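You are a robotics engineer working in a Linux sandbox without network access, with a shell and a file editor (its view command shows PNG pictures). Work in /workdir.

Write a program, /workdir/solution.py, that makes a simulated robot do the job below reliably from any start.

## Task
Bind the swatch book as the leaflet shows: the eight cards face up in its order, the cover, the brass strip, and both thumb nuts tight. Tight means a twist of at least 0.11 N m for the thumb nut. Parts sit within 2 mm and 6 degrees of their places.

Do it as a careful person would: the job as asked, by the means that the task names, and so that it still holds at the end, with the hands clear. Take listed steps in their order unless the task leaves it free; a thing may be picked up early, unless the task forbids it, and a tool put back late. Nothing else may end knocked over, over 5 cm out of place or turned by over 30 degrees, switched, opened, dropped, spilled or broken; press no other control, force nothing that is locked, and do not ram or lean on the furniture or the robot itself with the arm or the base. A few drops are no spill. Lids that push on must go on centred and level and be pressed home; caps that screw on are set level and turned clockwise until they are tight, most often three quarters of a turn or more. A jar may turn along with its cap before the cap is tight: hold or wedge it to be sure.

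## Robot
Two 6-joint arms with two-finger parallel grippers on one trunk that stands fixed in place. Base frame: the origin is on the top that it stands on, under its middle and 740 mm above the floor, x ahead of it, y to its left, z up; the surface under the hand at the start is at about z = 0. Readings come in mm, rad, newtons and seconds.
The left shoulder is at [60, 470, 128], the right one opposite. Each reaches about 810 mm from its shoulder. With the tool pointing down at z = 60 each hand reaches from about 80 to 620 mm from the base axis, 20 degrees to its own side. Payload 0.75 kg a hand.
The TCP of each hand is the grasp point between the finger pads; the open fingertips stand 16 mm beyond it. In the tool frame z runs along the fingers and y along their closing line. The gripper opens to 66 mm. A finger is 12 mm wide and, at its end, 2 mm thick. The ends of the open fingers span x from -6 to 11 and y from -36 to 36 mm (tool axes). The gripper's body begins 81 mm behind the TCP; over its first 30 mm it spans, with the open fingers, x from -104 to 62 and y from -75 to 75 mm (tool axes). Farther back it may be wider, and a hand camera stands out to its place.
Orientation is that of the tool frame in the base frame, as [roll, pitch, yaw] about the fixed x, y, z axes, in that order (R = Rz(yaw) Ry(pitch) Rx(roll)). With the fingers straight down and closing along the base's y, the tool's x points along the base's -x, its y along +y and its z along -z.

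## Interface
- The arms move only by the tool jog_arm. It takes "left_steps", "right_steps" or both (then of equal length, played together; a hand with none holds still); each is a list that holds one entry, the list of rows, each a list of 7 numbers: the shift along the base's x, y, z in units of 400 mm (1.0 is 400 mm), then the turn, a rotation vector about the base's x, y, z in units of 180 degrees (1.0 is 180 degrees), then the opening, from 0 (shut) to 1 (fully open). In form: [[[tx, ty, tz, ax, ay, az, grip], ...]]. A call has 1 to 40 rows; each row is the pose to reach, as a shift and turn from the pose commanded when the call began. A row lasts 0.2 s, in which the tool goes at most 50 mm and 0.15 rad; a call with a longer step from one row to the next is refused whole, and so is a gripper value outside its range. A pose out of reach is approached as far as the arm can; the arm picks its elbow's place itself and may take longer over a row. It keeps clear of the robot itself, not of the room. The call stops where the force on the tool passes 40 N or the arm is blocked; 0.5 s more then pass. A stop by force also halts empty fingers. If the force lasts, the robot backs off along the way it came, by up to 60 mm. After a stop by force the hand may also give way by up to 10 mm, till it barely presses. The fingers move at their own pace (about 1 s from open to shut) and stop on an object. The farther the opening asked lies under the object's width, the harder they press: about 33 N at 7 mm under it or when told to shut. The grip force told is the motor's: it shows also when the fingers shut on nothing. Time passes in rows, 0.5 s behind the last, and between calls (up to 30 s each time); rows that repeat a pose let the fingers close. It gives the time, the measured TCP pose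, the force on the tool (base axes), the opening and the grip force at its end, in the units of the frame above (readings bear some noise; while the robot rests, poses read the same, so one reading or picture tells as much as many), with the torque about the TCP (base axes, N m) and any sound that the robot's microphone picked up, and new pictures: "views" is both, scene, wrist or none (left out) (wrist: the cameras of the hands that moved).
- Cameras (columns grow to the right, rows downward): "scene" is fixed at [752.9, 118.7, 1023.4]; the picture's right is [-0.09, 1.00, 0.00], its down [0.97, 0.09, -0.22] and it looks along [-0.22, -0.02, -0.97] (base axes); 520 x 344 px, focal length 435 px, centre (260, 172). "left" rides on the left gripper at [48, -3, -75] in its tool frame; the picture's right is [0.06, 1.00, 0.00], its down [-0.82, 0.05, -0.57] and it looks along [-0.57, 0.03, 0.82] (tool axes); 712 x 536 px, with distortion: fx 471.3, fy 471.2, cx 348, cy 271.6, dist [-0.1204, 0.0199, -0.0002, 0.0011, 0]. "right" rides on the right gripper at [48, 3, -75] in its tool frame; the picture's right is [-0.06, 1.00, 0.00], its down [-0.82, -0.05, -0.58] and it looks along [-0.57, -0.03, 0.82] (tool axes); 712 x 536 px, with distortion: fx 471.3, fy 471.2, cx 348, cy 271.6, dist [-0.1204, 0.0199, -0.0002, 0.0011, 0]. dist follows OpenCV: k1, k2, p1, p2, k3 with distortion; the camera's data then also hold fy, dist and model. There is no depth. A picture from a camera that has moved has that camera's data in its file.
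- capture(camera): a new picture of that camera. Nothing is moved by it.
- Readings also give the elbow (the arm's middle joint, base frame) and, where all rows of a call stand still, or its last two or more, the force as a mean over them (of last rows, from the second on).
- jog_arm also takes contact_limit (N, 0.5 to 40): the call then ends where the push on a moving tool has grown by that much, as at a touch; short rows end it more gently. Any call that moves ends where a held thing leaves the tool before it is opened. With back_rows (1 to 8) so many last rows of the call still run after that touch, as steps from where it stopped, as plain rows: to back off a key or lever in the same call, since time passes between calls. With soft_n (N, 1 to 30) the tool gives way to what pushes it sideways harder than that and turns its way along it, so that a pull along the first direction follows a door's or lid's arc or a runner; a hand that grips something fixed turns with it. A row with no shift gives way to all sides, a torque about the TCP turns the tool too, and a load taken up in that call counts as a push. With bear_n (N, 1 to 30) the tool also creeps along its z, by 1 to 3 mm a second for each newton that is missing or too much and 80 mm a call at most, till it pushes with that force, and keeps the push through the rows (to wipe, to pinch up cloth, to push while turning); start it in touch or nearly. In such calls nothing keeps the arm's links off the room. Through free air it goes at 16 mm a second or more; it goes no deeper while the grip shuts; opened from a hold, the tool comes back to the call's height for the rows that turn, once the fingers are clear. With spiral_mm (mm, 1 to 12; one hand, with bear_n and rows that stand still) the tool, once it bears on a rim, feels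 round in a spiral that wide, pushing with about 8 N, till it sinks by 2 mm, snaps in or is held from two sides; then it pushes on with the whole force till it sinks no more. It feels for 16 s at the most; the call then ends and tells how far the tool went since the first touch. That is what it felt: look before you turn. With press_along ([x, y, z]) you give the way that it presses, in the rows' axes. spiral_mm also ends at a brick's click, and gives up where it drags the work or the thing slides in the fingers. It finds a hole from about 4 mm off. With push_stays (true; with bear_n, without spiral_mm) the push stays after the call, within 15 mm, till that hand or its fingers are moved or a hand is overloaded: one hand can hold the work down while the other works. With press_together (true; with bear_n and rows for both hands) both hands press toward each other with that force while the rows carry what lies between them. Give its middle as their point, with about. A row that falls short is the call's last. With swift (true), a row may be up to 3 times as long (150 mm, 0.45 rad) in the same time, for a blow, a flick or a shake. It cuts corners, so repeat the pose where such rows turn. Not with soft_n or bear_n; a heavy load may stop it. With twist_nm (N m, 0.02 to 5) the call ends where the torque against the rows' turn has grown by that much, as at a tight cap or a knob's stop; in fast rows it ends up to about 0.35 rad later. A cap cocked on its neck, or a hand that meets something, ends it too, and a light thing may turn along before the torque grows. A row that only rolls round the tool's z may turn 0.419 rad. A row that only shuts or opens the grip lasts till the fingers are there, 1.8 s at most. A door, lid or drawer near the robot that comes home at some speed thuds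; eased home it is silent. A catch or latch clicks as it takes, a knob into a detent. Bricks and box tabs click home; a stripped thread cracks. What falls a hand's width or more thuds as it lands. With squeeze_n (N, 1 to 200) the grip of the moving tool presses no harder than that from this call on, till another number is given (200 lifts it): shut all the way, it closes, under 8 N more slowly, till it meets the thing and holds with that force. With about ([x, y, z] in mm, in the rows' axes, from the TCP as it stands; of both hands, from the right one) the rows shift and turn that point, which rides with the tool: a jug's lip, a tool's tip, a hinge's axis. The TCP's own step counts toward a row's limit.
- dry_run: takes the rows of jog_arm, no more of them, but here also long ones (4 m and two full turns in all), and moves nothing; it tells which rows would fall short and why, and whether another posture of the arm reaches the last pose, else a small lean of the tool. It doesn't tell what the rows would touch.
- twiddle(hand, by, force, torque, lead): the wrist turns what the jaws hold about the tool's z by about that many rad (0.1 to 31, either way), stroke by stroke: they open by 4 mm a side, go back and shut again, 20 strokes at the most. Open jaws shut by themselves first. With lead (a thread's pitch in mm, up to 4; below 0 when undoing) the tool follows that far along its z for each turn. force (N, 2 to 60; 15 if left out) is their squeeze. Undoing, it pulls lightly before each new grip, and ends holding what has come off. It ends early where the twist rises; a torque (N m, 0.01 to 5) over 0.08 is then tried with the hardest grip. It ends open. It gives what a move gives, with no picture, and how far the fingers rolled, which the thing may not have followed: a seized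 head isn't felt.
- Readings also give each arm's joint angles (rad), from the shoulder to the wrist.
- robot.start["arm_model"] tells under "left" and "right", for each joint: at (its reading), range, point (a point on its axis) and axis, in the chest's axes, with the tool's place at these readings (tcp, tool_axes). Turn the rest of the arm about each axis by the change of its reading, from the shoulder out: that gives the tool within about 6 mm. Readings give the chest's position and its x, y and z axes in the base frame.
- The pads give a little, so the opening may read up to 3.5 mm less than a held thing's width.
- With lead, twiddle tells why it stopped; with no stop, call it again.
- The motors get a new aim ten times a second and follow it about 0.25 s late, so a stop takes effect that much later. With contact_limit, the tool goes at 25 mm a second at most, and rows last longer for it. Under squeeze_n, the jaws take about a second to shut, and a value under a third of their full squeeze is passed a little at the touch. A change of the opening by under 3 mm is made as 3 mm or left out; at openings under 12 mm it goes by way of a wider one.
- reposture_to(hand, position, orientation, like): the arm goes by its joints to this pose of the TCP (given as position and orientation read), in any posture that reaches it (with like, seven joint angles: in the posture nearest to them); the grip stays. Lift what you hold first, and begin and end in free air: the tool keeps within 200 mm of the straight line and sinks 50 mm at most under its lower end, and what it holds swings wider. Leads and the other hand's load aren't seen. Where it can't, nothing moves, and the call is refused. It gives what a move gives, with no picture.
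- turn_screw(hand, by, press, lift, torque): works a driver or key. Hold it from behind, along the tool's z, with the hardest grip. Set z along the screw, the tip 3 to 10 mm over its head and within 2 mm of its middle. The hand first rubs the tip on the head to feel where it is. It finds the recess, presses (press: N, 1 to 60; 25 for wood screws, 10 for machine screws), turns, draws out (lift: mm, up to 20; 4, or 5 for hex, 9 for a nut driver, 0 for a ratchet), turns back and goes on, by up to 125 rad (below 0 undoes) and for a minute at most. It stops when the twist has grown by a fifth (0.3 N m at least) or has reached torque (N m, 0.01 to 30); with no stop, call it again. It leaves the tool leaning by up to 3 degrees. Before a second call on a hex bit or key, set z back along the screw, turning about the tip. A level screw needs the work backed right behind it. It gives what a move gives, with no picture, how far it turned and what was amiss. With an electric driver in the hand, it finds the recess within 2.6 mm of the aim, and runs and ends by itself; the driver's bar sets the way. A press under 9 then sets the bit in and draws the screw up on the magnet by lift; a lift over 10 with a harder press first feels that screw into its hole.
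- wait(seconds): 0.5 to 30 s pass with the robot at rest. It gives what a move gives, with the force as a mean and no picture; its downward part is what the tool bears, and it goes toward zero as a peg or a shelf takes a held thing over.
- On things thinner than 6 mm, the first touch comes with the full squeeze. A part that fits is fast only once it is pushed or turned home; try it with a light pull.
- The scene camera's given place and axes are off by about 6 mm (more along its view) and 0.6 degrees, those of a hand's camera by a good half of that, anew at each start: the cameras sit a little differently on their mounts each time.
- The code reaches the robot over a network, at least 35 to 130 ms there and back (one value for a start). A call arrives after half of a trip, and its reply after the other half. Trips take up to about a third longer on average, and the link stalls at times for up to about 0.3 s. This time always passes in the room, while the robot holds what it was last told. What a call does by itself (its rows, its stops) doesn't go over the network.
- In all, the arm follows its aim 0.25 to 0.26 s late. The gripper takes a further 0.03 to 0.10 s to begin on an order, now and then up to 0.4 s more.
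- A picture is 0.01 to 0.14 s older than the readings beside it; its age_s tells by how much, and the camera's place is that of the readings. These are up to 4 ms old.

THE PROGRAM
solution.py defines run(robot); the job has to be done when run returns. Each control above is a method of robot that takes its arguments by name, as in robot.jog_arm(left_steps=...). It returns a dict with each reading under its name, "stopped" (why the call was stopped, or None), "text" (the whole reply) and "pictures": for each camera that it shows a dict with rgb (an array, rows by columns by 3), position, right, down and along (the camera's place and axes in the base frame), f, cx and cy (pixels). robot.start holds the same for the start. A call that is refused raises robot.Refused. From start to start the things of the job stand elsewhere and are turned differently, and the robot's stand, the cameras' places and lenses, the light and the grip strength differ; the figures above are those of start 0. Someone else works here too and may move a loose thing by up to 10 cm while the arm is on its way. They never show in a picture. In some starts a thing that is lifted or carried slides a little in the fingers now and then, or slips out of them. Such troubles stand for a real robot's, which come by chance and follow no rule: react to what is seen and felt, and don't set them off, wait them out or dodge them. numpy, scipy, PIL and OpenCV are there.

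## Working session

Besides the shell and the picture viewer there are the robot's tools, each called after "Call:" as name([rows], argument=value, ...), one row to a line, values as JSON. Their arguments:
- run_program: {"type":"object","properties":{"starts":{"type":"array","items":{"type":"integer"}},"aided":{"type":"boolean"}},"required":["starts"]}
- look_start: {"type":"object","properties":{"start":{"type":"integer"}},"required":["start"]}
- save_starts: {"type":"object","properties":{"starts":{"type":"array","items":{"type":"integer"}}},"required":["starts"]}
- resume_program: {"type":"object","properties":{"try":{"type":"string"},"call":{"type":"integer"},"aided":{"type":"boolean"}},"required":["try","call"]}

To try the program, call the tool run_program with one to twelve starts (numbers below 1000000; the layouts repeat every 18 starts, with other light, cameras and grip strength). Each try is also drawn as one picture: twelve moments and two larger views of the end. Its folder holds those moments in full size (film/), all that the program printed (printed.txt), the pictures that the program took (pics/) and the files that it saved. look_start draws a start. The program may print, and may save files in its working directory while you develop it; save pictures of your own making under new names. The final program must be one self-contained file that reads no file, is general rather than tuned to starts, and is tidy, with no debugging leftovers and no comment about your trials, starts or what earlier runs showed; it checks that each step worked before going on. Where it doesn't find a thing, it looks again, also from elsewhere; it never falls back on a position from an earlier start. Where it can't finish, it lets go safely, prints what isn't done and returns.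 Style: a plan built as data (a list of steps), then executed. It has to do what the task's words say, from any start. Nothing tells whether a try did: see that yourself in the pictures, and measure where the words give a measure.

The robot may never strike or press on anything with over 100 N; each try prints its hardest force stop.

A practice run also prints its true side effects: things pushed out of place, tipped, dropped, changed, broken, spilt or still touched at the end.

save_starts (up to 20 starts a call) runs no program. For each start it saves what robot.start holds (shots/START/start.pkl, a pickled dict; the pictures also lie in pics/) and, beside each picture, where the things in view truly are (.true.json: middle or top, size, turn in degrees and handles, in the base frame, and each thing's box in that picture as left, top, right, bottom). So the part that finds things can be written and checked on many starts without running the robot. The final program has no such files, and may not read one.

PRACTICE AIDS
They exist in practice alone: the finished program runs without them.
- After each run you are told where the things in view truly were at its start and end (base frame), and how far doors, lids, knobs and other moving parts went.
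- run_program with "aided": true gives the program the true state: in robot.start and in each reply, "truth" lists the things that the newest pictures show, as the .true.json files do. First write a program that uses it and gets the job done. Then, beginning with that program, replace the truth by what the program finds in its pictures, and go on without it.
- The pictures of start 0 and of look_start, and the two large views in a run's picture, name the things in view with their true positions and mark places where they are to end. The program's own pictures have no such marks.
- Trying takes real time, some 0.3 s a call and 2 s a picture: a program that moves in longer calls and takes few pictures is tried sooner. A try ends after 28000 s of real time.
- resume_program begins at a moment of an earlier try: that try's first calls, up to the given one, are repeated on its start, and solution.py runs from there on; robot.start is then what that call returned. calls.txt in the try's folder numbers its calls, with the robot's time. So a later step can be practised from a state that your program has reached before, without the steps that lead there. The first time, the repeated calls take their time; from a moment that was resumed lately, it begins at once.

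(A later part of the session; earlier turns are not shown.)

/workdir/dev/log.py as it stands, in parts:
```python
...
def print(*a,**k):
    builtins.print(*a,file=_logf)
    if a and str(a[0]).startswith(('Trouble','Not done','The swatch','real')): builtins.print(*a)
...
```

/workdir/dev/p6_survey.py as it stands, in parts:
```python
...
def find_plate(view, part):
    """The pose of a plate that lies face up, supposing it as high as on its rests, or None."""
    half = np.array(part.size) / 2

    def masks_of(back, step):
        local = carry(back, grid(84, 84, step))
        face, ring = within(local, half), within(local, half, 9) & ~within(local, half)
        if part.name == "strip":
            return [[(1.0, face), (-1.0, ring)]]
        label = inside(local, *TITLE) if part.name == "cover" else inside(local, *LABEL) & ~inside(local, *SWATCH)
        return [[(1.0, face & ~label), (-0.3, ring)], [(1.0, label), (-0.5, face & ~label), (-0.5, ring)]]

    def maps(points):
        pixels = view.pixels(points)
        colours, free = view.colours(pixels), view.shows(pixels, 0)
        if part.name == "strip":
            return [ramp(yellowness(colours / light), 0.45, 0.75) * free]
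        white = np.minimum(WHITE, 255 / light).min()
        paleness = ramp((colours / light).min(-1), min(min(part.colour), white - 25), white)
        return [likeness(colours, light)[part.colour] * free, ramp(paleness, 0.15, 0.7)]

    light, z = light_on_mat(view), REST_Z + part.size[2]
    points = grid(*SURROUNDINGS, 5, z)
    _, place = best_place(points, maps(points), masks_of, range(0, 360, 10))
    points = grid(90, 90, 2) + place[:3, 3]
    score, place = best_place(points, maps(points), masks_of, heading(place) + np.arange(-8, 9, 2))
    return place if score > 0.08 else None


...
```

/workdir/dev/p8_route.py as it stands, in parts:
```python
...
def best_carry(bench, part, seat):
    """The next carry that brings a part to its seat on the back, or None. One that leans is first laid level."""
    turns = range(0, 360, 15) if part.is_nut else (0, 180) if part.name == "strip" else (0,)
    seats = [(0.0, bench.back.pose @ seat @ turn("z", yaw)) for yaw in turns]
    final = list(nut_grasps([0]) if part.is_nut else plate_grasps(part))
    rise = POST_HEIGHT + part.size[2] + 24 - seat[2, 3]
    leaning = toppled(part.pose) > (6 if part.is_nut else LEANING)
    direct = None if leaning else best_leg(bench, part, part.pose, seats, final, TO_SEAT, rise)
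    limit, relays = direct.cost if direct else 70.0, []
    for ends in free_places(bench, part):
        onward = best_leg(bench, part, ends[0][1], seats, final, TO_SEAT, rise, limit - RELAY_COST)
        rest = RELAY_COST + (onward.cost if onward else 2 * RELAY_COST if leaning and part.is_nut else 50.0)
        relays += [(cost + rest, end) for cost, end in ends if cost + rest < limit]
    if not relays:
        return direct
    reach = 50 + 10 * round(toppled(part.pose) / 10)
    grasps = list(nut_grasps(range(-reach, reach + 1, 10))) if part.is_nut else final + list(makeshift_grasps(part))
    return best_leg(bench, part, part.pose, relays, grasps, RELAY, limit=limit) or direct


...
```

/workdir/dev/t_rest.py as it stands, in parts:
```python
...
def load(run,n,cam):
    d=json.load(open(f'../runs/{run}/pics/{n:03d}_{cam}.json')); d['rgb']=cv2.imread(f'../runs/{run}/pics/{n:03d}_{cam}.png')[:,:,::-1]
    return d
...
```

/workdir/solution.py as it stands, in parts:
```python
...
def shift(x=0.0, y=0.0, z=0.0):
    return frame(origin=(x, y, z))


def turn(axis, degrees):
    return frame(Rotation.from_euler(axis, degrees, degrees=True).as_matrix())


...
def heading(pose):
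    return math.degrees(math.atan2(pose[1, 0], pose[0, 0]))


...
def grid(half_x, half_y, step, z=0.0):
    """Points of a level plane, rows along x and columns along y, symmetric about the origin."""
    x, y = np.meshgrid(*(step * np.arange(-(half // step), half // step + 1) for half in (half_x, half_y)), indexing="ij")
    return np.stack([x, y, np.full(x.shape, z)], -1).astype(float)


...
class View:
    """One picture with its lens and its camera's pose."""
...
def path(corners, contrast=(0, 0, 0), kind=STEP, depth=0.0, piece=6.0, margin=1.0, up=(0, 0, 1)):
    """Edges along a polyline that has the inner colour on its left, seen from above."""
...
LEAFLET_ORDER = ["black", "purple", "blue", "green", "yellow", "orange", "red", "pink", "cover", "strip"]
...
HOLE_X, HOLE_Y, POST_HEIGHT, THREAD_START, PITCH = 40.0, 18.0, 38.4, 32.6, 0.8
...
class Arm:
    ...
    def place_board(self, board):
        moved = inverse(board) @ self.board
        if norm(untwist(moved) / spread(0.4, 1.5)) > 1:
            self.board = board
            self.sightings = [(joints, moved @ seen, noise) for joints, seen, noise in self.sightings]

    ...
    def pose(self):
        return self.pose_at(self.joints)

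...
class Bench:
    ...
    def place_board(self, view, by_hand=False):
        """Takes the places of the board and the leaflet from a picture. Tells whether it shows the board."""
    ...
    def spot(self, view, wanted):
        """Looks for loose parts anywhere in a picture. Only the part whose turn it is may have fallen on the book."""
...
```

```bash
cd /workdir; ls -t dev | head -30; cat dev/final.sh; sed -n 1,45p dev/p8_route.py; sed -n 1,80p dev/p7_bench.py; sed -n 116,175p dev/p7_bench.py
```

```text
bak055
p8_route.py
t_col3.py
t_y.py
p7_bench.py
p6_survey.py
p2_vision.py
t_y2.py
t_ov.py
xb.py
log.py
t_hb.py
p9_skills.py
t_108.py
t_n7.py
t_col2.py
t_board2.py
bak048
t_board.py
final.sh
build.sh
p1_math.py
pa_plan.py
probe7.py
probe6.py
p5_arm.py
probe5.py
probe4.py
probe3.py
probe2.py
#!/bin/bash
cd /workdir/dev; cat p[0-9a]_*.py > ../solution.py; python3 -m py_compile ../solution.py; md5sum ../solution.py


# ---------------------------------------------------------------------------
# Choosing the hand, the grip and, where one grip cannot do it, a place to rest a part on the way
# ---------------------------------------------------------------------------

TO_SEAT, RELAY, PUSH, PRESS = range(4)


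@dataclass
class Leg:
    """One move of a part."""
    cost: float
    arm: Arm
    grasp: np.ndarray       # the hand's pose in the part's frame
    to: np.ndarray          # the part's pose at the end
    kind: int = TO_SEAT


RELAY_COST = 4.0
NUT_RELEASES = [(0, 0.0), (18, 1.5), (43, 6.0), (90, 18.0)]     # tilts at which a nut may be set down, with their costs
STROKE, CLEAR_OF_NUT = 3.0, 36.0


def plate_grasps(part, leans=range(-35, 36, 5), offsets=(0, 12, 24, 42)):
    """Grips across a plate, with their costs. The fingertips reach below it, or stand on what it lies on."""
    heavy = 1.0 if part.name in CARD_COLOURS else 2.0
    offsets = sorted({side * offset for offset in offsets for side in (-1, 1)})
    for flip, lean, offset, (dip, cost) in itertools.product((0, 180), leans, offsets, ((4.0, 0.0), (0.0, 3.0))):
        hand = turn("z", flip) @ DOWN @ turn("y", lean)
        tips = carry(hand, TIP_CORNERS)
        depth = part.size[2] + dip * (1 + abs(lean) / 100) + tips[:, 2].min()
        yield cost * (1 + abs(lean) / 10) + heavy * (offset / 30) ** 2, shift(offset - tips[:, 0].mean(), 0, -depth) @ hand


def makeshift_grasps(part):
    """Grips for a plate that is hemmed in or leans: nearer its end, off centre, or more upright than it is."""
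    low = -np.sign(part.pose[2, 1])
    edge = shift(0, low * part.size[1] / 2, -part.size[2])
    rolls = [roll for roll in (0, 15, 30) if roll < tilt(part.pose) + 6]
    grasps = plate_grasps(part, range(-30, 31, 15), (0, 20, 42, 54))
    for (cost, grasp), aside, roll in itertools.product(grasps, (0, -3.5, 3.5), rolls):
        narrower = low * part.size[1] / 2 * (1 - math.cos(math.radians(roll)))
        rolled = edge @ turn("x", low * roll) @ inverse(edge)
        yield cost + 2 + abs(aside) / 2 + roll / 10, rolled @ shift(y=aside + narrower) @ grasp


# ---------------------------------------------------------------------------
# The bench: what is known of the work place, and moving about in it
# ---------------------------------------------------------------------------

LOOKOUTS = [(-70, 200, 200), (-30, 150, 130), (0, 230, 170), (-60, 120, 220), (-60, 20, 190), (30, 90, 150), (-110, 300, 190)]
OVERVIEWS = [(240, 150, 340), (230, 60, 300), (280, 240, 340)]      # in the base frame
LEANING, STANDING = 12.0, 32.0      # degrees from which a plate counts as such


def opening_for(part):
    return min(FULL_OPENING, part.size[1] + 14)


class Bench:
    def __init__(self, robot):
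        self.robot = robot
        self.edges, self.fixtures = board_model()
        self.back, self.plates = plate("back"), {name: plate(name) for name in LEAFLET_ORDER}
        self.nuts = [thumb_nut("first thumb nut"), thumb_nut("second thumb nut")]
        self.parts = [self.back, *self.plates.values(), *self.nuts]
        self.back.pose, self.back.seat, self.leaflet, self.placed = JIG, np.eye(4), [], False
        self.arms = [Arm(robot, hand) for hand in ("left", "right")]
        self.place_board(View(robot.start["pictures"]["scene"]))

    @property
    def stack_height(self):
        return sum(part.size[2] for part in self.plates.values() if part.seat is not None)

    @property
    def posts(self):
        return [(self.back.pose @ shift(x, HOLE_Y, POST_HEIGHT / 2), (2.5, 2.5, POST_HEIGHT / 2)) for x in (-HOLE_X, HOLE_X)]

    def lying(self, but=None):
        away = [but] + [arm.held for arm in self.arms]
        return [part for part in self.parts if part.pose is not None and part not in away]

    def ground(self, but=None):
        """The boxes on which a part may lie flat."""
        table, board = (shift(z=-50), (1000, 1000, 50)), (shift(z=MAT_Z / 2), (*BOARD_HALF, MAT_Z / 2))
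        return [table, board] + self.fixtures + [part.box() for part in self.lying(but)]

    def obstacles(self, but=None):
        return self.ground(but) + self.posts + self.leaflet

    def screens(self, arm, but=None):
        """The boxes that may hide things from a hand's camera."""
        held = [arm.held.box(arm.pose @ arm.grip)] if arm.held not in (None, but) else []
        return self.fixtures + held + [part.box() for part in self.lying(but)]

    def holes(self, part, pose):
        """For a part at this pose: how far each of its holes is beside a post, and how high it is over the back."""
        holes = [(0, 0)] if part.is_nut else [(x, 0 if part.name == "strip" else HOLE_Y) for x in (-HOLE_X, HOLE_X)]
        holes = carry(inverse(self.back.pose) @ pose, [(x, y, -part.size[2]) for x, y in holes])
        return np.hypot(np.abs(holes[:, 0]) - HOLE_X, holes[:, 1] - HOLE_Y), holes[:, 2]

    def threaded(self, part, pose):
        """For each hole of a part at this pose, whether a post goes through it."""
        beside, height = self.holes(part, pose)
        return (beside < np.where(height < POST_HEIGHT - 5, 4.0, 1.7)) & (height < POST_HEIGHT - 1)

    # Finding

    def place_board(self, view, by_hand=False):
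        """Takes the places of the board and the leaflet from a picture. Tells whether it shows the board."""
        board = find_board(view, by_hand)
        if board is not None:
            self.placed, foot = True, find_leaflet(view)
            if foot is not None:
                self.leaflet = [(foot @ shift(-LEAFLET_SIZE[0] / 2, 0, -2), (*np.divide(LEAFLET_SIZE, 2), 6))]
            for arm in self.arms:
                arm.place_board(board)
        return board is not None

    def lay(self, view, part, place):
        """Notes a part as lying where the camera's line of sight through a place meets what is there."""
        eye, boxes = view.pose[:3, 3], self.ground(part) + self.posts
        ray, under_top = (place[:3, 3] - eye) / (place[2, 3] - eye[2]), 4 * part.is_nut
        sight = eye + np.outer(np.arange(70.0, 0, -2) - eye[2], ray)
    def survey(self):
        """Finds the board and all loose parts with the scene camera; failing that, at least the board with the hands."""
        for arm in self.arms:
            self.park(arm)
        view = View(self.robot.capture(camera="scene")["pictures"]["scene"])
        if self.place_board(view):
            self.spot(view, self.parts)
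        elif not self.placed and not any(self.place_board(view, by_hand=True) for view in self.overviews()):
            raise Setback("no camera shows the board")

    def lookouts(self, arm):
        """Pictures of the board by a hand's camera, from one place after another."""
        side = np.sign(arm.shoulder[1])
        for x, y, z in LOOKOUTS:
            pose = shift(x, side * y, z) @ turn("z", -side * 30) @ DOWN
            if arm.joints_for(pose) is not None:
                self.travel(arm, pose)
                yield self.look(arm)

    def get_bearings(self, arm):
        if not any(len(arm.sightings) >= 3 for _ in self.lookouts(arm)):
            raise Setback(f"the {arm.hand} camera does not make out the board")

    def clues(self, part):
        """Pauses whenever it has a place for a part: where it was, then by the scene camera, then by those of the hands."""
        if part.pose is not None:
            yield
        part.pose = None
        self.survey()
        if part.pose is not None:
            yield
        for view in itertools.chain(*map(self.lookouts, self.arms)):
            part.pose = None
            self.spot(view, [part])
            if part.pose is not None:
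                yield

    # Looking closely

    def slide(self, by):
        """The board is light. Where a clear sight of it does not square with the earlier ones, it has been dragged."""
        for arm in self.arms:
            arm.place_board(arm.board @ shift(*by))

    def register(self, arm, view, edges, least, reach, slack=0.0):
        """Learns from these edges in a hand's picture where that hand truly is. Tells whether they were there."""
        tool = inverse(arm.mount)
        fit = fit_edges(view, edges, inverse(view.pose), tool, np.hypot(1.3 * arm.doubt(), least), self.screens(arm), reach)
        if fit.share < 0.4 or fit.found < 10:
            return False
        before, seen, noise = arm.pose, inverse(fit.pose) @ tool, fit.covariance + np.diag(spread(0.3 * slack, slack) ** 2)
        arm.learn(seen, noise)
        if fit.share > 0.72 and fit.found > 60 and norm(gap(arm.pose, seen)[3:5]) > 1.8 + slack:
            arm.sightings.pop()
            self.slide(gap(seen, before)[3:5])
            arm.learn(seen, noise)
        view.pose = arm.pose @ arm.mount
        return True

    def look(self, arm):
```

```bash
cd /workdir; python3 - <<'E'
p='dev/p8_route.py'; s=open(p).read()
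a='''    seats = [(0.0, bench.back.pose @ seat @ turn("z", yaw)) for yaw in turns]
'''
b='''    seats = [(REVERSAL_COST * (yaw > 0 and not part.is_nut), bench.back.pose @ seat @ turn("z", yaw)) for yaw in turns]
'''
assert a in s; s=s.replace(a,b)
a='RELAY_COST = 4.0\n'
b='RELAY_COST = 4.0\nREVERSAL_COST = 12.0    # the strip fits either way round, but is better put on as it lies\n'
assert a in s; s=s.replace(a,b); open(p,'w').write(s)
p='dev/p6_survey.py'; s=open(p).read()
a='masks_of, range(0, 360, 10))\n    points = grid(90, 90, 2)'
b='masks_of, range(0, 180 if part.name == "strip" else 360, 10))\n    points = grid(90, 90, 2)'
assert a in s; s=s.replace(a,b); open(p,'w').write(s)
E
dev/final.sh; awk 'length>130' solution.py
cat > dev/t_rev.py <<'E'
import sys,pickle,time,math
sys.path.insert(0,'/workdir')
from solution import *
class R:
    class Refused(Exception): pass
for s in range(5000,5018):
    r=R(); r.start=pickle.load(open(f'/workdir/shots/{s}/start.pkl','rb'))
    b=Bench(r); v=View(r.start['pictures']['scene']); b.place_board(v); b.spot(v,b.parts)
    st=b.plates['strip']
    if st.pose is None: print(s,'strip not seen'); continue
    z=0
    for n in LEAFLET_ORDER[:-1]:
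        p=b.plates[n]; z+=p.size[2]; p.seat=shift(0,0,z); p.pose=b.back.pose@p.seat
    t=time.time(); leg=best_carry(b,st,shift(0,HOLE_Y,z+4))
    print(s,round(heading(st.pose)),leg and (leg.kind,leg.arm.hand,round(leg.cost,1),round(heading(leg.to))),round(time.time()-t,1),flush=True)
E
python3 dev/t_rev.py
```

```text
cb0c484b30922d098a90f2a5293bb232  ../solution.py
5000 90 (0, 'left', np.float64(4.3), 90) 0.2
5001 90 (0, 'left', np.float64(4.5), 90) 0.2
5002 90 (0, 'left', np.float64(6.4), 90) 0.4
5003 90 (0, 'left', np.float64(4.4), 90) 0.2
5004 90 (0, 'left', np.float64(3.7), 90) 0.0
5005 90 (0, 'left', np.float64(4.6), 90) 0.3
5006 92 (0, 'left', np.float64(5.9), 90) 0.3
5007 90 (0, 'left', np.float64(7.3), 90) 0.4
5008 90 (0, 'left', np.float64(4.7), 90) 0.2
5009 90 (0, 'left', np.float64(6.0), 90) 0.5
5010 90 (0, 'left', np.float64(3.5), 90) 0.0
5011 90 (0, 'left', np.float64(4.6), 90) 0.2
5012 90 (0, 'left', np.float64(5.6), 90) 0.2
5013 92 (0, 'left', np.float64(3.7), 90) 0.0
5014 90 (0, 'left', np.float64(4.8), 90) 0.2
5015 90 (0, 'left', np.float64(4.2), 90) 0.2
5016 90 (0, 'left', np.float64(3.1), 90) 0.0
5017 90 (0, 'left', np.float64(4.1), 90) 0.1
```

```bash
cd /workdir; md5sum solution.py; cat dev/p[0-9a]_*.py | md5sum; grep -n "REVERSAL_COST" solution.py; ls runs | tail -5; mkdir -p dev/bak056; cp dev/p[0-9a]_*.py dev/bak056/
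```

```text
cb0c484b30922d098a90f2a5293bb232  solution.py
cb0c484b30922d098a90f2a5293bb232  -
1444:REVERSAL_COST = 12.0    # the strip fits either way round, but is better put on as it lies
1554:    seats = [(REVERSAL_COST * (yaw > 0 and not part.is_nut), bench.back.pose @ seat @ turn("z", yaw)) for yaw in turns]
054_start5058
055_start307
055_start312
055_start316
055_start321
```

Call:
run_program(starts=[328,331,337,341], aided=false)

```text
start 328: the program ran to its end; ended at 1635 s after 954 calls; force stops 0; side effects: none; picture: runs/056_start328/film.png
truly, at the start (base frame, mm): black swatch card middle [380.0, -88.0, 18.0], turned 0.0 degrees; purple swatch card middle [540.0, 375.0, 18.0], turned 180.0 degrees; blue swatch card middle [380.0, -175.0, 18.0], turned 180.0 degrees; green swatch card middle [540.0, 288.0, 18.0], turned 0.0 degrees; yellow swatch card middle [540.0, -175.0, 18.0], turned 180.0 degrees; orange swatch card middle [380.0, 375.0, 18.0], turned 180.0 degrees; red swatch card middle [380.0, 288.0, 18.0], turned 0.0 degrees; pink swatch card middle [540.0, -88.0, 18.0], turned 180.0 degrees; swatch book cover middle [495.0, 100.0, 19.0], turned 90.0 degrees; brass strip middle [568.0, 100.0, 19.0], turned 90.0 degrees; thumb nut middle [317.0, 165.0, 16.0], turned 87.0 degrees; thumb nut middle [603.0, 53.0, 16.0], turned -126.0 degrees; swatch book leaflet middle [179.0, 83.0, 133.0], turned 88.0 degrees; swatch book back middle [385.0, 100.0, 32.0], turned 90.0 degrees; swatch work board middle [460.0, 100.0, 9.0], turned 90.0 degrees
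truly, at the end (base frame, mm): black swatch card middle [386.0, 99.0, 18.0], turned 89.0 degrees; purple swatch card middle [387.0, 99.0, 21.0], turned 90.0 degrees; blue swatch card middle [386.0, 99.0, 23.0], turned 89.0 degrees; green swatch card middle [386.0, 98.0, 26.0], turned 90.0 degrees; yellow swatch card middle [386.0, 99.0, 28.0], turned 90.0 degrees; orange swatch card middle [387.0, 100.0, 31.0], turned 90.0 degrees; red swatch card middle [386.0, 98.0, 33.0], turned 90.0 degrees; pink swatch card middle [386.0, 98.0, 36.0], turned 89.0 degrees; swatch book cover middle [387.0, 99.0, 39.0], turned 90.0 degrees; brass strip middle [368.0, 98.0, 43.0], turned 90.0 degrees; thumb nut middle [368.0, 139.0, 51.0], turned 67.0 degrees; thumb nut middle [368.0, 59.0, 51.0], turned 87.0 degrees; swatch book back middle [386.0, 99.0, 32.0], turned 90.0 degrees; swatch work board middle [461.0, 100.0, 9.0], turned 90.0 degrees; swatch book leaflet middle [179.0, 83.0, 133.0], turned 88.0 degrees
The swatch book is bound.

start 331: the program ran to its end; ended at 1705 s after 980 calls; force stops 0; side effects: none; picture: runs/056_start331/film.png
truly, at the start (base frame, mm): black swatch card middle [380.0, -88.0, 18.0], turned 0.0 degrees; purple swatch card middle [540.0, 375.0, 18.0], turned -180.0 degrees; blue swatch card middle [380.0, -175.0, 18.0], turned -180.0 degrees; green swatch card middle [540.0, 288.0, 18.0], turned 0.0 degrees; yellow swatch card middle [540.0, -175.0, 18.0], turned -180.0 degrees; orange swatch card middle [380.0, 375.0, 18.0], turned -180.0 degrees; red swatch card middle [380.0, 288.0, 18.0], turned 0.0 degrees; pink swatch card middle [540.0, -88.0, 18.0], turned -180.0 degrees; swatch book cover middle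 [495.0, 100.0, 19.0], turned 90.0 degrees; brass strip middle [568.0, 100.0, 19.0], turned 90.0 degrees; thumb nut middle [329.0, 195.0, 16.0], turned -22.0 degrees; thumb nut middle [614.0, 134.0, 16.0], turned 37.0 degrees; swatch book leaflet middle [185.0, 85.0, 133.0], turned 89.0 degrees; swatch book back middle [385.0, 100.0, 32.0], turned 90.0 degrees; swatch work board middle [460.0, 100.0, 9.0], turned 90.0 degrees
truly, at the end (base frame, mm): black swatch card middle [385.0, 99.0, 18.0], turned 89.0 degrees; purple swatch card middle [386.0, 100.0, 21.0], turned 89.0 degrees; yellow swatch card middle [385.0, 99.0, 28.0], turned 90.0 degrees; orange swatch card middle [385.0, 99.0, 31.0], turned 90.0 degrees; red swatch card middle [386.0, 100.0, 33.0], turned 89.0 degrees; pink swatch card middle [386.0, 99.0, 36.0], turned 89.0 degrees; swatch book cover middle [386.0, 100.0, 39.0], turned 89.0 degrees; brass strip middle [368.0, 100.0, 43.0], turned 89.0 degrees; thumb nut middle [367.0, 60.0, 51.0], turned -40.0 degrees; thumb nut middle [368.0, 140.0, 51.0], turned -94.0 degrees; swatch book back middle [385.0, 100.0, 32.0], turned 89.0 degrees; swatch work board middle [460.0, 100.0, 9.0], turned 90.0 degrees; swatch book leaflet middle [185.0, 85.0, 133.0], turned 89.0 degrees
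Trouble with 'put the strip on the posts': the left arm was stopped: stopped in row 10 (left hand): the held thing left the tool; the commanded pose is now the measured one
The swatch book is bound.

start 337: the program ran to its end; ended at 1662 s after 994 calls; force stops 0; side effects: none; picture: runs/056_start337/film.png
truly, at the start (base frame, mm): black swatch card middle [380.0, -88.0, 18.0], turned 0.0 degrees; purple swatch card middle [540.0, 375.0, 18.0], turned 180.0 degrees; blue swatch card middle [380.0, -175.0, 18.0], turned 180.0 degrees; green swatch card middle [540.0, 288.0, 18.0], turned 0.0 degrees; yellow swatch card middle [540.0, -175.0, 18.0], turned 180.0 degrees; orange swatch card middle [380.0, 375.0, 18.0], turned 180.0 degrees; red swatch card middle [380.0, 288.0, 18.0], turned 0.0 degrees; pink swatch card middle [540.0, -88.0, 18.0], turned 180.0 degrees; swatch book cover middle [495.0, 100.0, 19.0], turned 90.0 degrees; brass strip middle [568.0, 100.0, 19.0], turned 90.0 degrees; thumb nut middle [338.0, 212.0, 16.0], turned -121.0 degrees; thumb nut middle [378.0, 227.0, 16.0], turned 13.0 degrees; swatch book back middle [385.0, 100.0, 32.0], turned 90.0 degrees; swatch book leaflet middle [175.0, 98.0, 133.0], turned 88.0 degrees; swatch work board middle [460.0, 100.0, 9.0], turned 90.0 degrees
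truly, at the end (base frame, mm): black swatch card middle [385.0, 100.0, 18.0], turned 89.0 degrees; purple swatch card middle [386.0, 101.0, 21.0], turned 89.0 degrees; green swatch card middle [386.0, 99.0, 26.0], turned 90.0 degrees; yellow swatch card middle [385.0, 99.0, 28.0], turned 90.0 degrees; orange swatch card middle [386.0, 101.0, 31.0], turned 89.0 degrees; red swatch card middle [385.0, 99.0, 33.0], turned 89.0 degrees; pink swatch card middle [386.0, 100.0, 36.0], turned 89.0 degrees; swatch book cover middle [386.0, 100.0, 39.0], turned 89.0 degrees; brass strip middle [368.0, 99.0, 43.0], turned 89.0 degrees; thumb nut middle [368.0, 140.0, 51.0], turned -142.0 degrees; thumb nut middle [367.0, 60.0, 51.0], turned -18.0 degrees; swatch book back middle [385.0, 100.0, 32.0], turned 89.0 degrees; swatch work board middle [460.0, 100.0, 9.0], turned 90.0 degrees; swatch book leaflet middle [175.0, 98.0, 133.0], turned 88.0 degrees
The swatch book is bound.

start 341: the program ran to its end; ended at 1738 s after 1005 calls; force stops 0; side effects: none; picture: runs/056_start341/film.png
truly, at the start (base frame, mm): black swatch card middle [380.0, -88.0, 18.0], turned 0.0 degrees; purple swatch card middle [540.0, 375.0, 18.0], turned 180.0 degrees; blue swatch card middle [380.0, -175.0, 18.0], turned 180.0 degrees; green swatch card middle [540.0, 288.0, 18.0], turned 0.0 degrees; yellow swatch card middle [540.0, -175.0, 18.0], turned 180.0 degrees; orange swatch card middle [380.0, 375.0, 18.0], turned 180.0 degrees; red swatch card middle [380.0, 288.0, 18.0], turned 0.0 degrees; pink swatch card middle [540.0, -88.0, 18.0], turned 180.0 degrees; swatch book cover middle [495.0, 100.0, 19.0], turned 90.0 degrees; brass strip middle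 [568.0, 100.0, 19.0], turned 90.0 degrees; thumb nut middle [356.0, -4.0, 16.0], turned 176.0 degrees; thumb nut middle [587.0, 192.0, 16.0], turned 57.0 degrees; swatch book leaflet middle [173.0, 96.0, 133.0], turned 92.0 degrees; swatch book back middle [385.0, 100.0, 32.0], turned 90.0 degrees; swatch work board middle [460.0, 100.0, 9.0], turned 90.0 degrees
truly, at the end (base frame, mm): black swatch card middle [385.0, 99.0, 18.0], turned 89.0 degrees; purple swatch card middle [386.0, 101.0, 21.0], turned 89.0 degrees; blue swatch card middle [385.0, 100.0, 23.0], turned 89.0 degrees; green swatch card middle [386.0, 100.0, 26.0], turned 89.0 degrees; yellow swatch card middle [386.0, 99.0, 28.0], turned 89.0 degrees; orange swatch card middle [385.0, 100.0, 31.0], turned 89.0 degrees; red swatch card middle [385.0, 99.0, 33.0], turned 89.0 degrees; pink swatch card middle [386.0, 99.0, 36.0], turned 89.0 degrees; swatch book cover middle [386.0, 100.0, 39.0], turned 89.0 degrees; brass strip middle [368.0, 100.0, 43.0], turned 89.0 degrees; thumb nut middle [368.0, 140.0, 51.0], turned -89.0 degrees; thumb nut middle [367.0, 60.0, 51.0], turned 2.0 degrees; swatch book back middle [385.0, 100.0, 32.0], turned 89.0 degrees; swatch work board middle [460.0, 100.0, 9.0], turned 90.0 degrees; swatch book leaflet middle [173.0, 96.0, 133.0], turned 92.0 degrees
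The swatch book is bound.
```

```bash
cd /workdir; ls runs/056_start331/film; python3 - <<'E'
from PIL import Image
ims=[]
for s in (328,331,337,341):
    im=Image.open(f'runs/056_start{s}/film.png'); print(im.size); ims.append(im)
w,h=ims[0].size
crop=[im.crop((0,int(h*0.60),w,h)) for im in ims]
cw,ch=crop[0].size
out=Image.new('RGB',(cw,ch*4))
for i,c in enumerate(crop): out.paste(c,(0,i*ch))
out.thumbnail((1500,1900)); out.save('dev/ends056.png'); print(out.size)
E
tail -30 runs/056_start331/calls.txt | cut -c1-260; grep -n "def tighten" -A75 dev/p9_skills.py
```

```text
00_0s.png
01_51s.png
02_106s.png
03_172s.png
04_273s.png
05_428s.png
06_592s.png
07_775s.png
08_956s.png
09_1142s.png
10_1407s.png
11_1705s.png
(1280, 1000)
(1280, 1000)
(1280, 1000)
(1280, 1000)
(1280, 1600)
951 1652.6 s capture
952 1654.4 s jog_arm
953 1656.0 s jog_arm
954 1657.5 s jog_arm
955 1658.3 s jog_arm
956 1659.1 s jog_arm
957 1659.9 s jog_arm
958 1661.3 s jog_arm
959 1662.5 s jog_arm
960 1662.6 s capture
961 1664.7 s jog_arm
962 1666.3 s jog_arm
963 1667.9 s jog_arm
964 1668.7 s jog_arm
965 1670.0 s jog_arm
966 1671.0 s jog_arm
967 1673.6 s jog_arm
968 1677.7 s jog_arm
969 1680.2 s jog_arm
970 1680.3 s capture
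971 1684.4 s jog_arm
972 1687.1 s jog_arm
973 1687.2 s capture
974 1689.3 s jog_arm
975 1691.8 s jog_arm
976 1693.6 s jog_arm
977 1697.4 s jog_arm
978 1701.2 s jog_arm
979 1704.0 s jog_arm
980 1704.8 s reposture_to
290:def tighten(bench, index):
291-    """Runs a nut down till it meets the strip. Then it has to stand up twice to more than the twist asked."""
292-    nut, twists = bench.nuts[index], []
293-    arm, yaw = best_stroke(bench, nut)
294-    _, height = measure_nut(bench, arm, nut, yaw)
295-    arm.settle()
296-    arm.set_opening(CLEAR_OF_NUT)
297-    centre_on(arm, raised(round_nut(bench, nut, yaw), 11))
298-    for _ in range(math.ceil(max(height, 0) / (FEED * STROKE)) + 6):
299-        if stroke(bench, arm, nut, yaw):
300-            break
301-    friction = wrench(arm)
302-    while not nut.tight and len(twists) < 6 and min(twists[:2], default=PROOF) > SEATING / 2:
303-        grip_nut(bench, arm, nut, yaw, deeper=2.5)
304-        twists.append(wrench(arm, friction + PLENTY) - friction)
305-        nut.tight = sum(twist > PROOF for twist in twists) >= 2
306-    arm.rise(22)
307-
308-
309-def is_tight(bench, index):
310-    nut = bench.nuts[index]
311-    if nut.tight:
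312-        arm, yaw = best_stroke(bench, nut)
313-        nut.tight = measure_nut(bench, arm, nut, yaw)[1] < 1.8
314-    return nut.tight
```

View /workdir/dev/ends056.png

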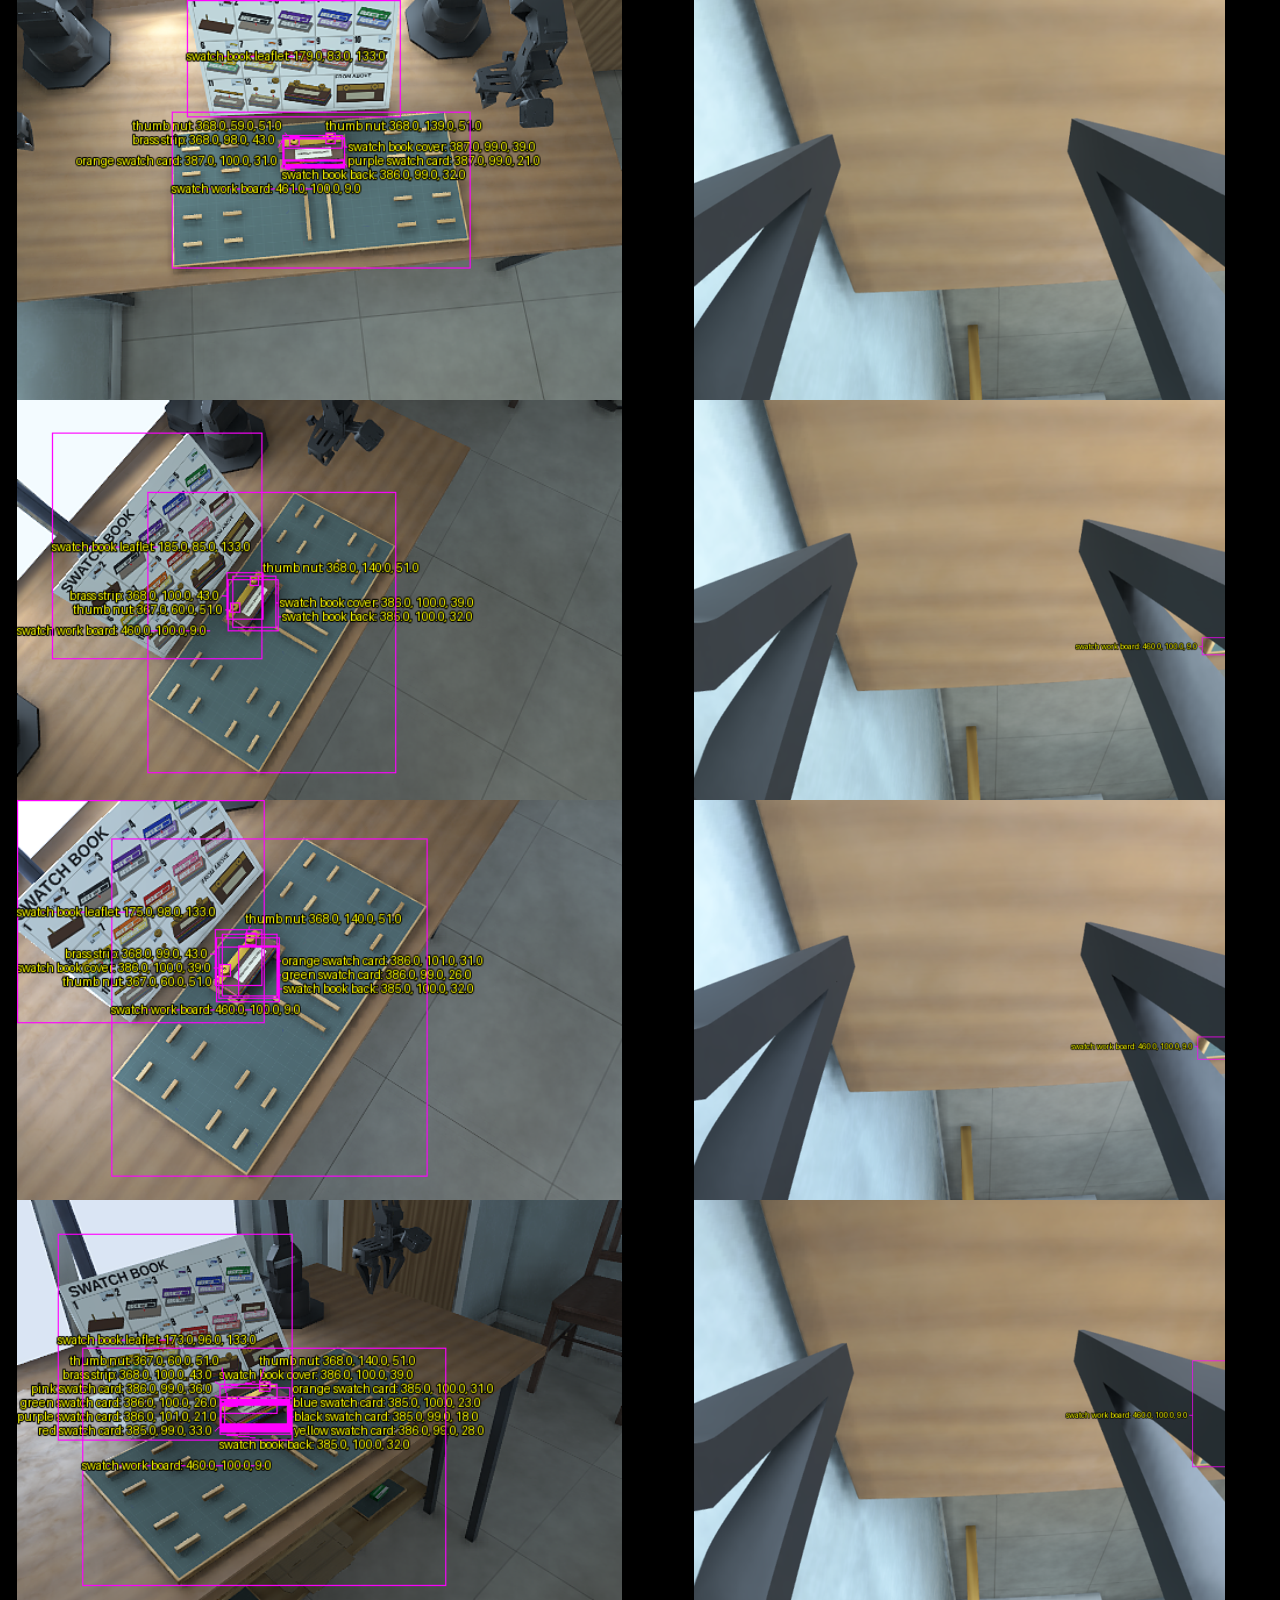

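```bash
cd /workdir; grep -n "PROOF" solution.py | head -4; grep -n "def wrench" -A24 solution.py; grep -niE "start [0-9]|trial|debug|truth|open\(|pickle|imwrite|\.save\(|earlier run" solution.py; grep -n "print(" solution.py; grep -n "^import\|^from" solution.py; python3 -m pyflakes solution.py 2>&1 | head; md5sum solution.py runs/056_start341/solution.py
python3 - <<'E'
from PIL import Image
import glob
out=Image.new('RGB',(1500,1000))
for r,s in enumerate((331,337)):
    fs=sorted(glob.glob(f'runs/056_start{s}/film/*.png'))[3:9]
    print([f.split('/')[-1] for f in fs], Image.open(fs[0]).size)
    for i,f in enumerate(fs):
        im=Image.open(f).convert('RGB'); im.thumbnail((500,250) if False else (500,330))
        w,h=im.size
        im=im.crop((0,max(0,(h-250)//2),w,max(0,(h-250)//2)+250))
        out.paste(im,((i%3)*500,(r*2+i//3)*250))
out.save('dev/order056.png')
E
```

```text
1786:PROOF, PLENTY = 0.13, 0.2   # N m: the job asks for 0.11, and the readings are coarse
1924:    torque, pace = (SEATING, 0.1) if height < 1.5 else (PROOF, 0.3)
1959:    while not nut.tight and len(twists) < 6 and min(twists[:2], default=PROOF) > SEATING / 2:
1962:        nut.tight = sum(twist > PROOF for twist in twists) >= 2
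1933:def wrench(arm, limit=math.inf):
1934-    """Rolls the hand clockwise in short quick steps, since pads creep in slow ones, and goes back with open fingers.
1935-
1936-    Gives the torque that it met, as the mean of the two highest readings.
1937-    """
1938-    torques, step = [], 10
1939-    while len(torques) < 4 and max(torques, default=0.0) < limit:
1940-        reply = arm.jog([gap(arm.aim, arm.aim @ turn("z", step))])
1941-        torques.append(-np.dot(reply[f"{arm.hand}_wrist_torque"], arm.aim[:3, 2]))
1942-    arm.set_opening(CLEAR_OF_NUT)
1943-    roll_freely(arm, -math.radians(step * len(torques)), np.zeros(6))
1944-    return float(np.mean(sorted(torques)[-2:]))
1945-
1946-
1947-def tighten(bench, index):
1948-    """Runs a nut down till it meets the strip. Then it has to stand up twice to more than the twist asked."""
1949-    nut, twists = bench.nuts[index], []
1950-    arm, yaw = best_stroke(bench, nut)
1951-    _, height = measure_nut(bench, arm, nut, yaw)
1952-    arm.settle()
1953-    arm.set_opening(CLEAR_OF_NUT)
1954-    centre_on(arm, raised(round_nut(bench, nut, yaw), 11))
1955-    for _ in range(math.ceil(max(height, 0) / (FEED * STROKE)) + 6):
1956-        if stroke(bench, arm, nut, yaw):
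1957-            break
2037:            print(f"Trouble with '{step.what}': it does not pass its check")
2039:            print(f"Trouble with '{step.what}': {trouble}")
2052:    print("Not done: " + "; ".join(step.what for step in undone) if undone else "The swatch book is bound.")
6:import itertools
7:import math
8:from dataclasses import dataclass, field
10:import cv2
11:import numpy as np
12:from numpy.linalg import inv as inverse
13:from scipy.optimize import linprog
14:from scipy.spatial.transform import Rotation
python3.13: No module named pyflakes
cb0c484b30922d098a90f2a5293bb232  solution.py
cb0c484b30922d098a90f2a5293bb232  runs/056_start341/solution.py
['03_172s.png', '04_273s.png', '05_428s.png', '06_592s.png', '07_775s.png', '08_956s.png'] (640, 400)
['03_172s.png', '04_271s.png', '05_419s.png', '06_575s.png', '07_747s.png', '08_919s.png'] (640, 400)
```

View /workdir/dev/order056.png

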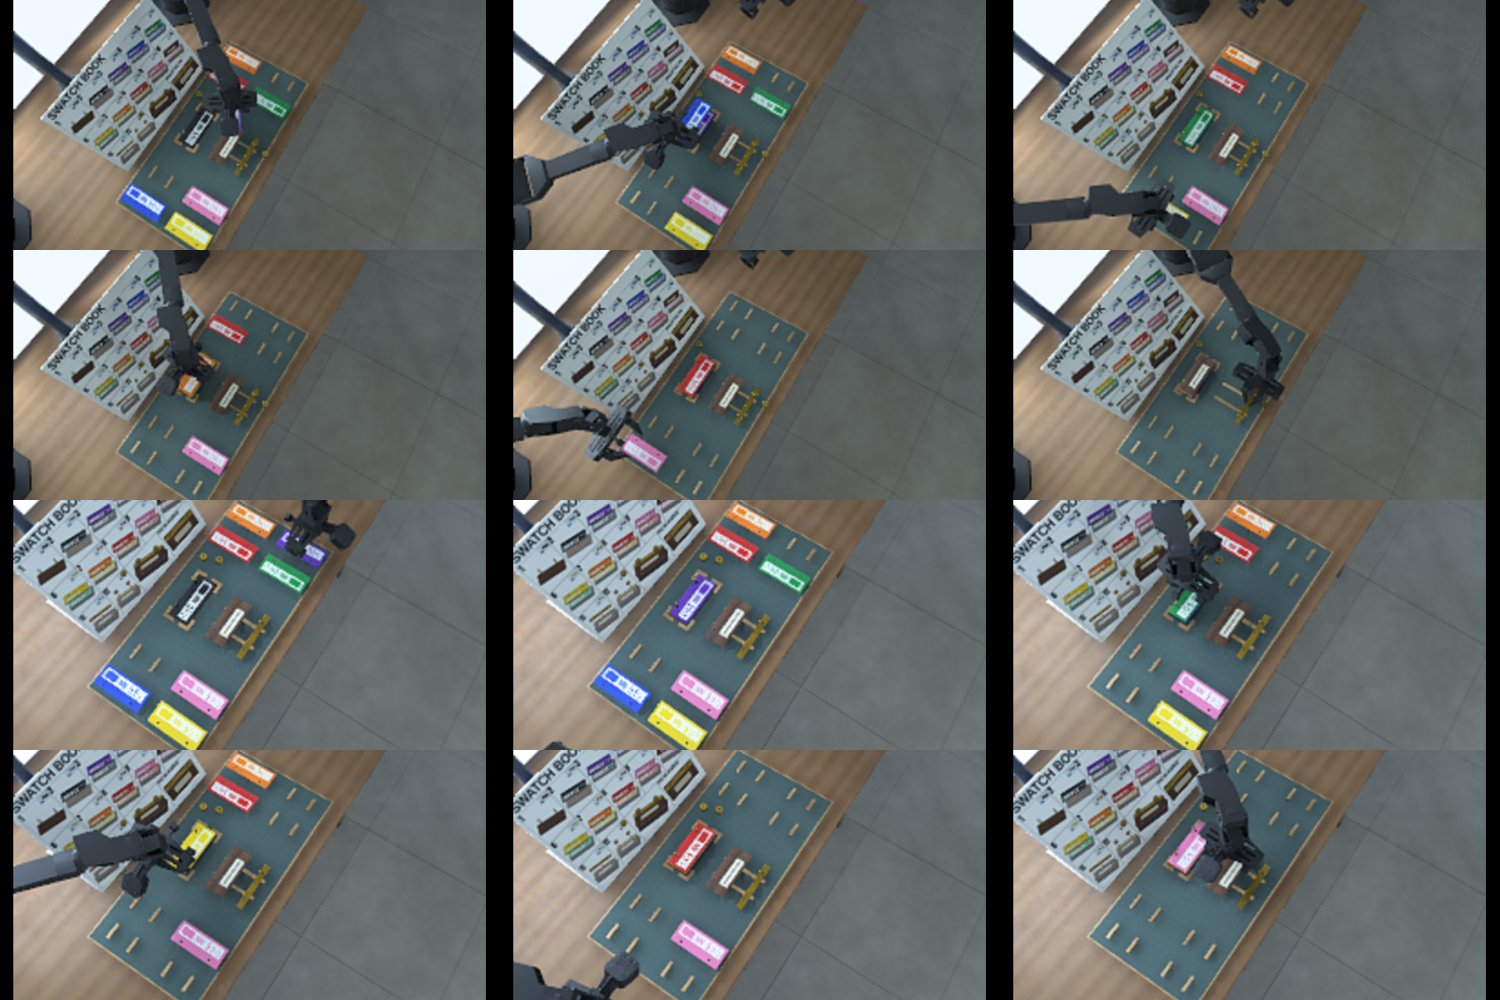

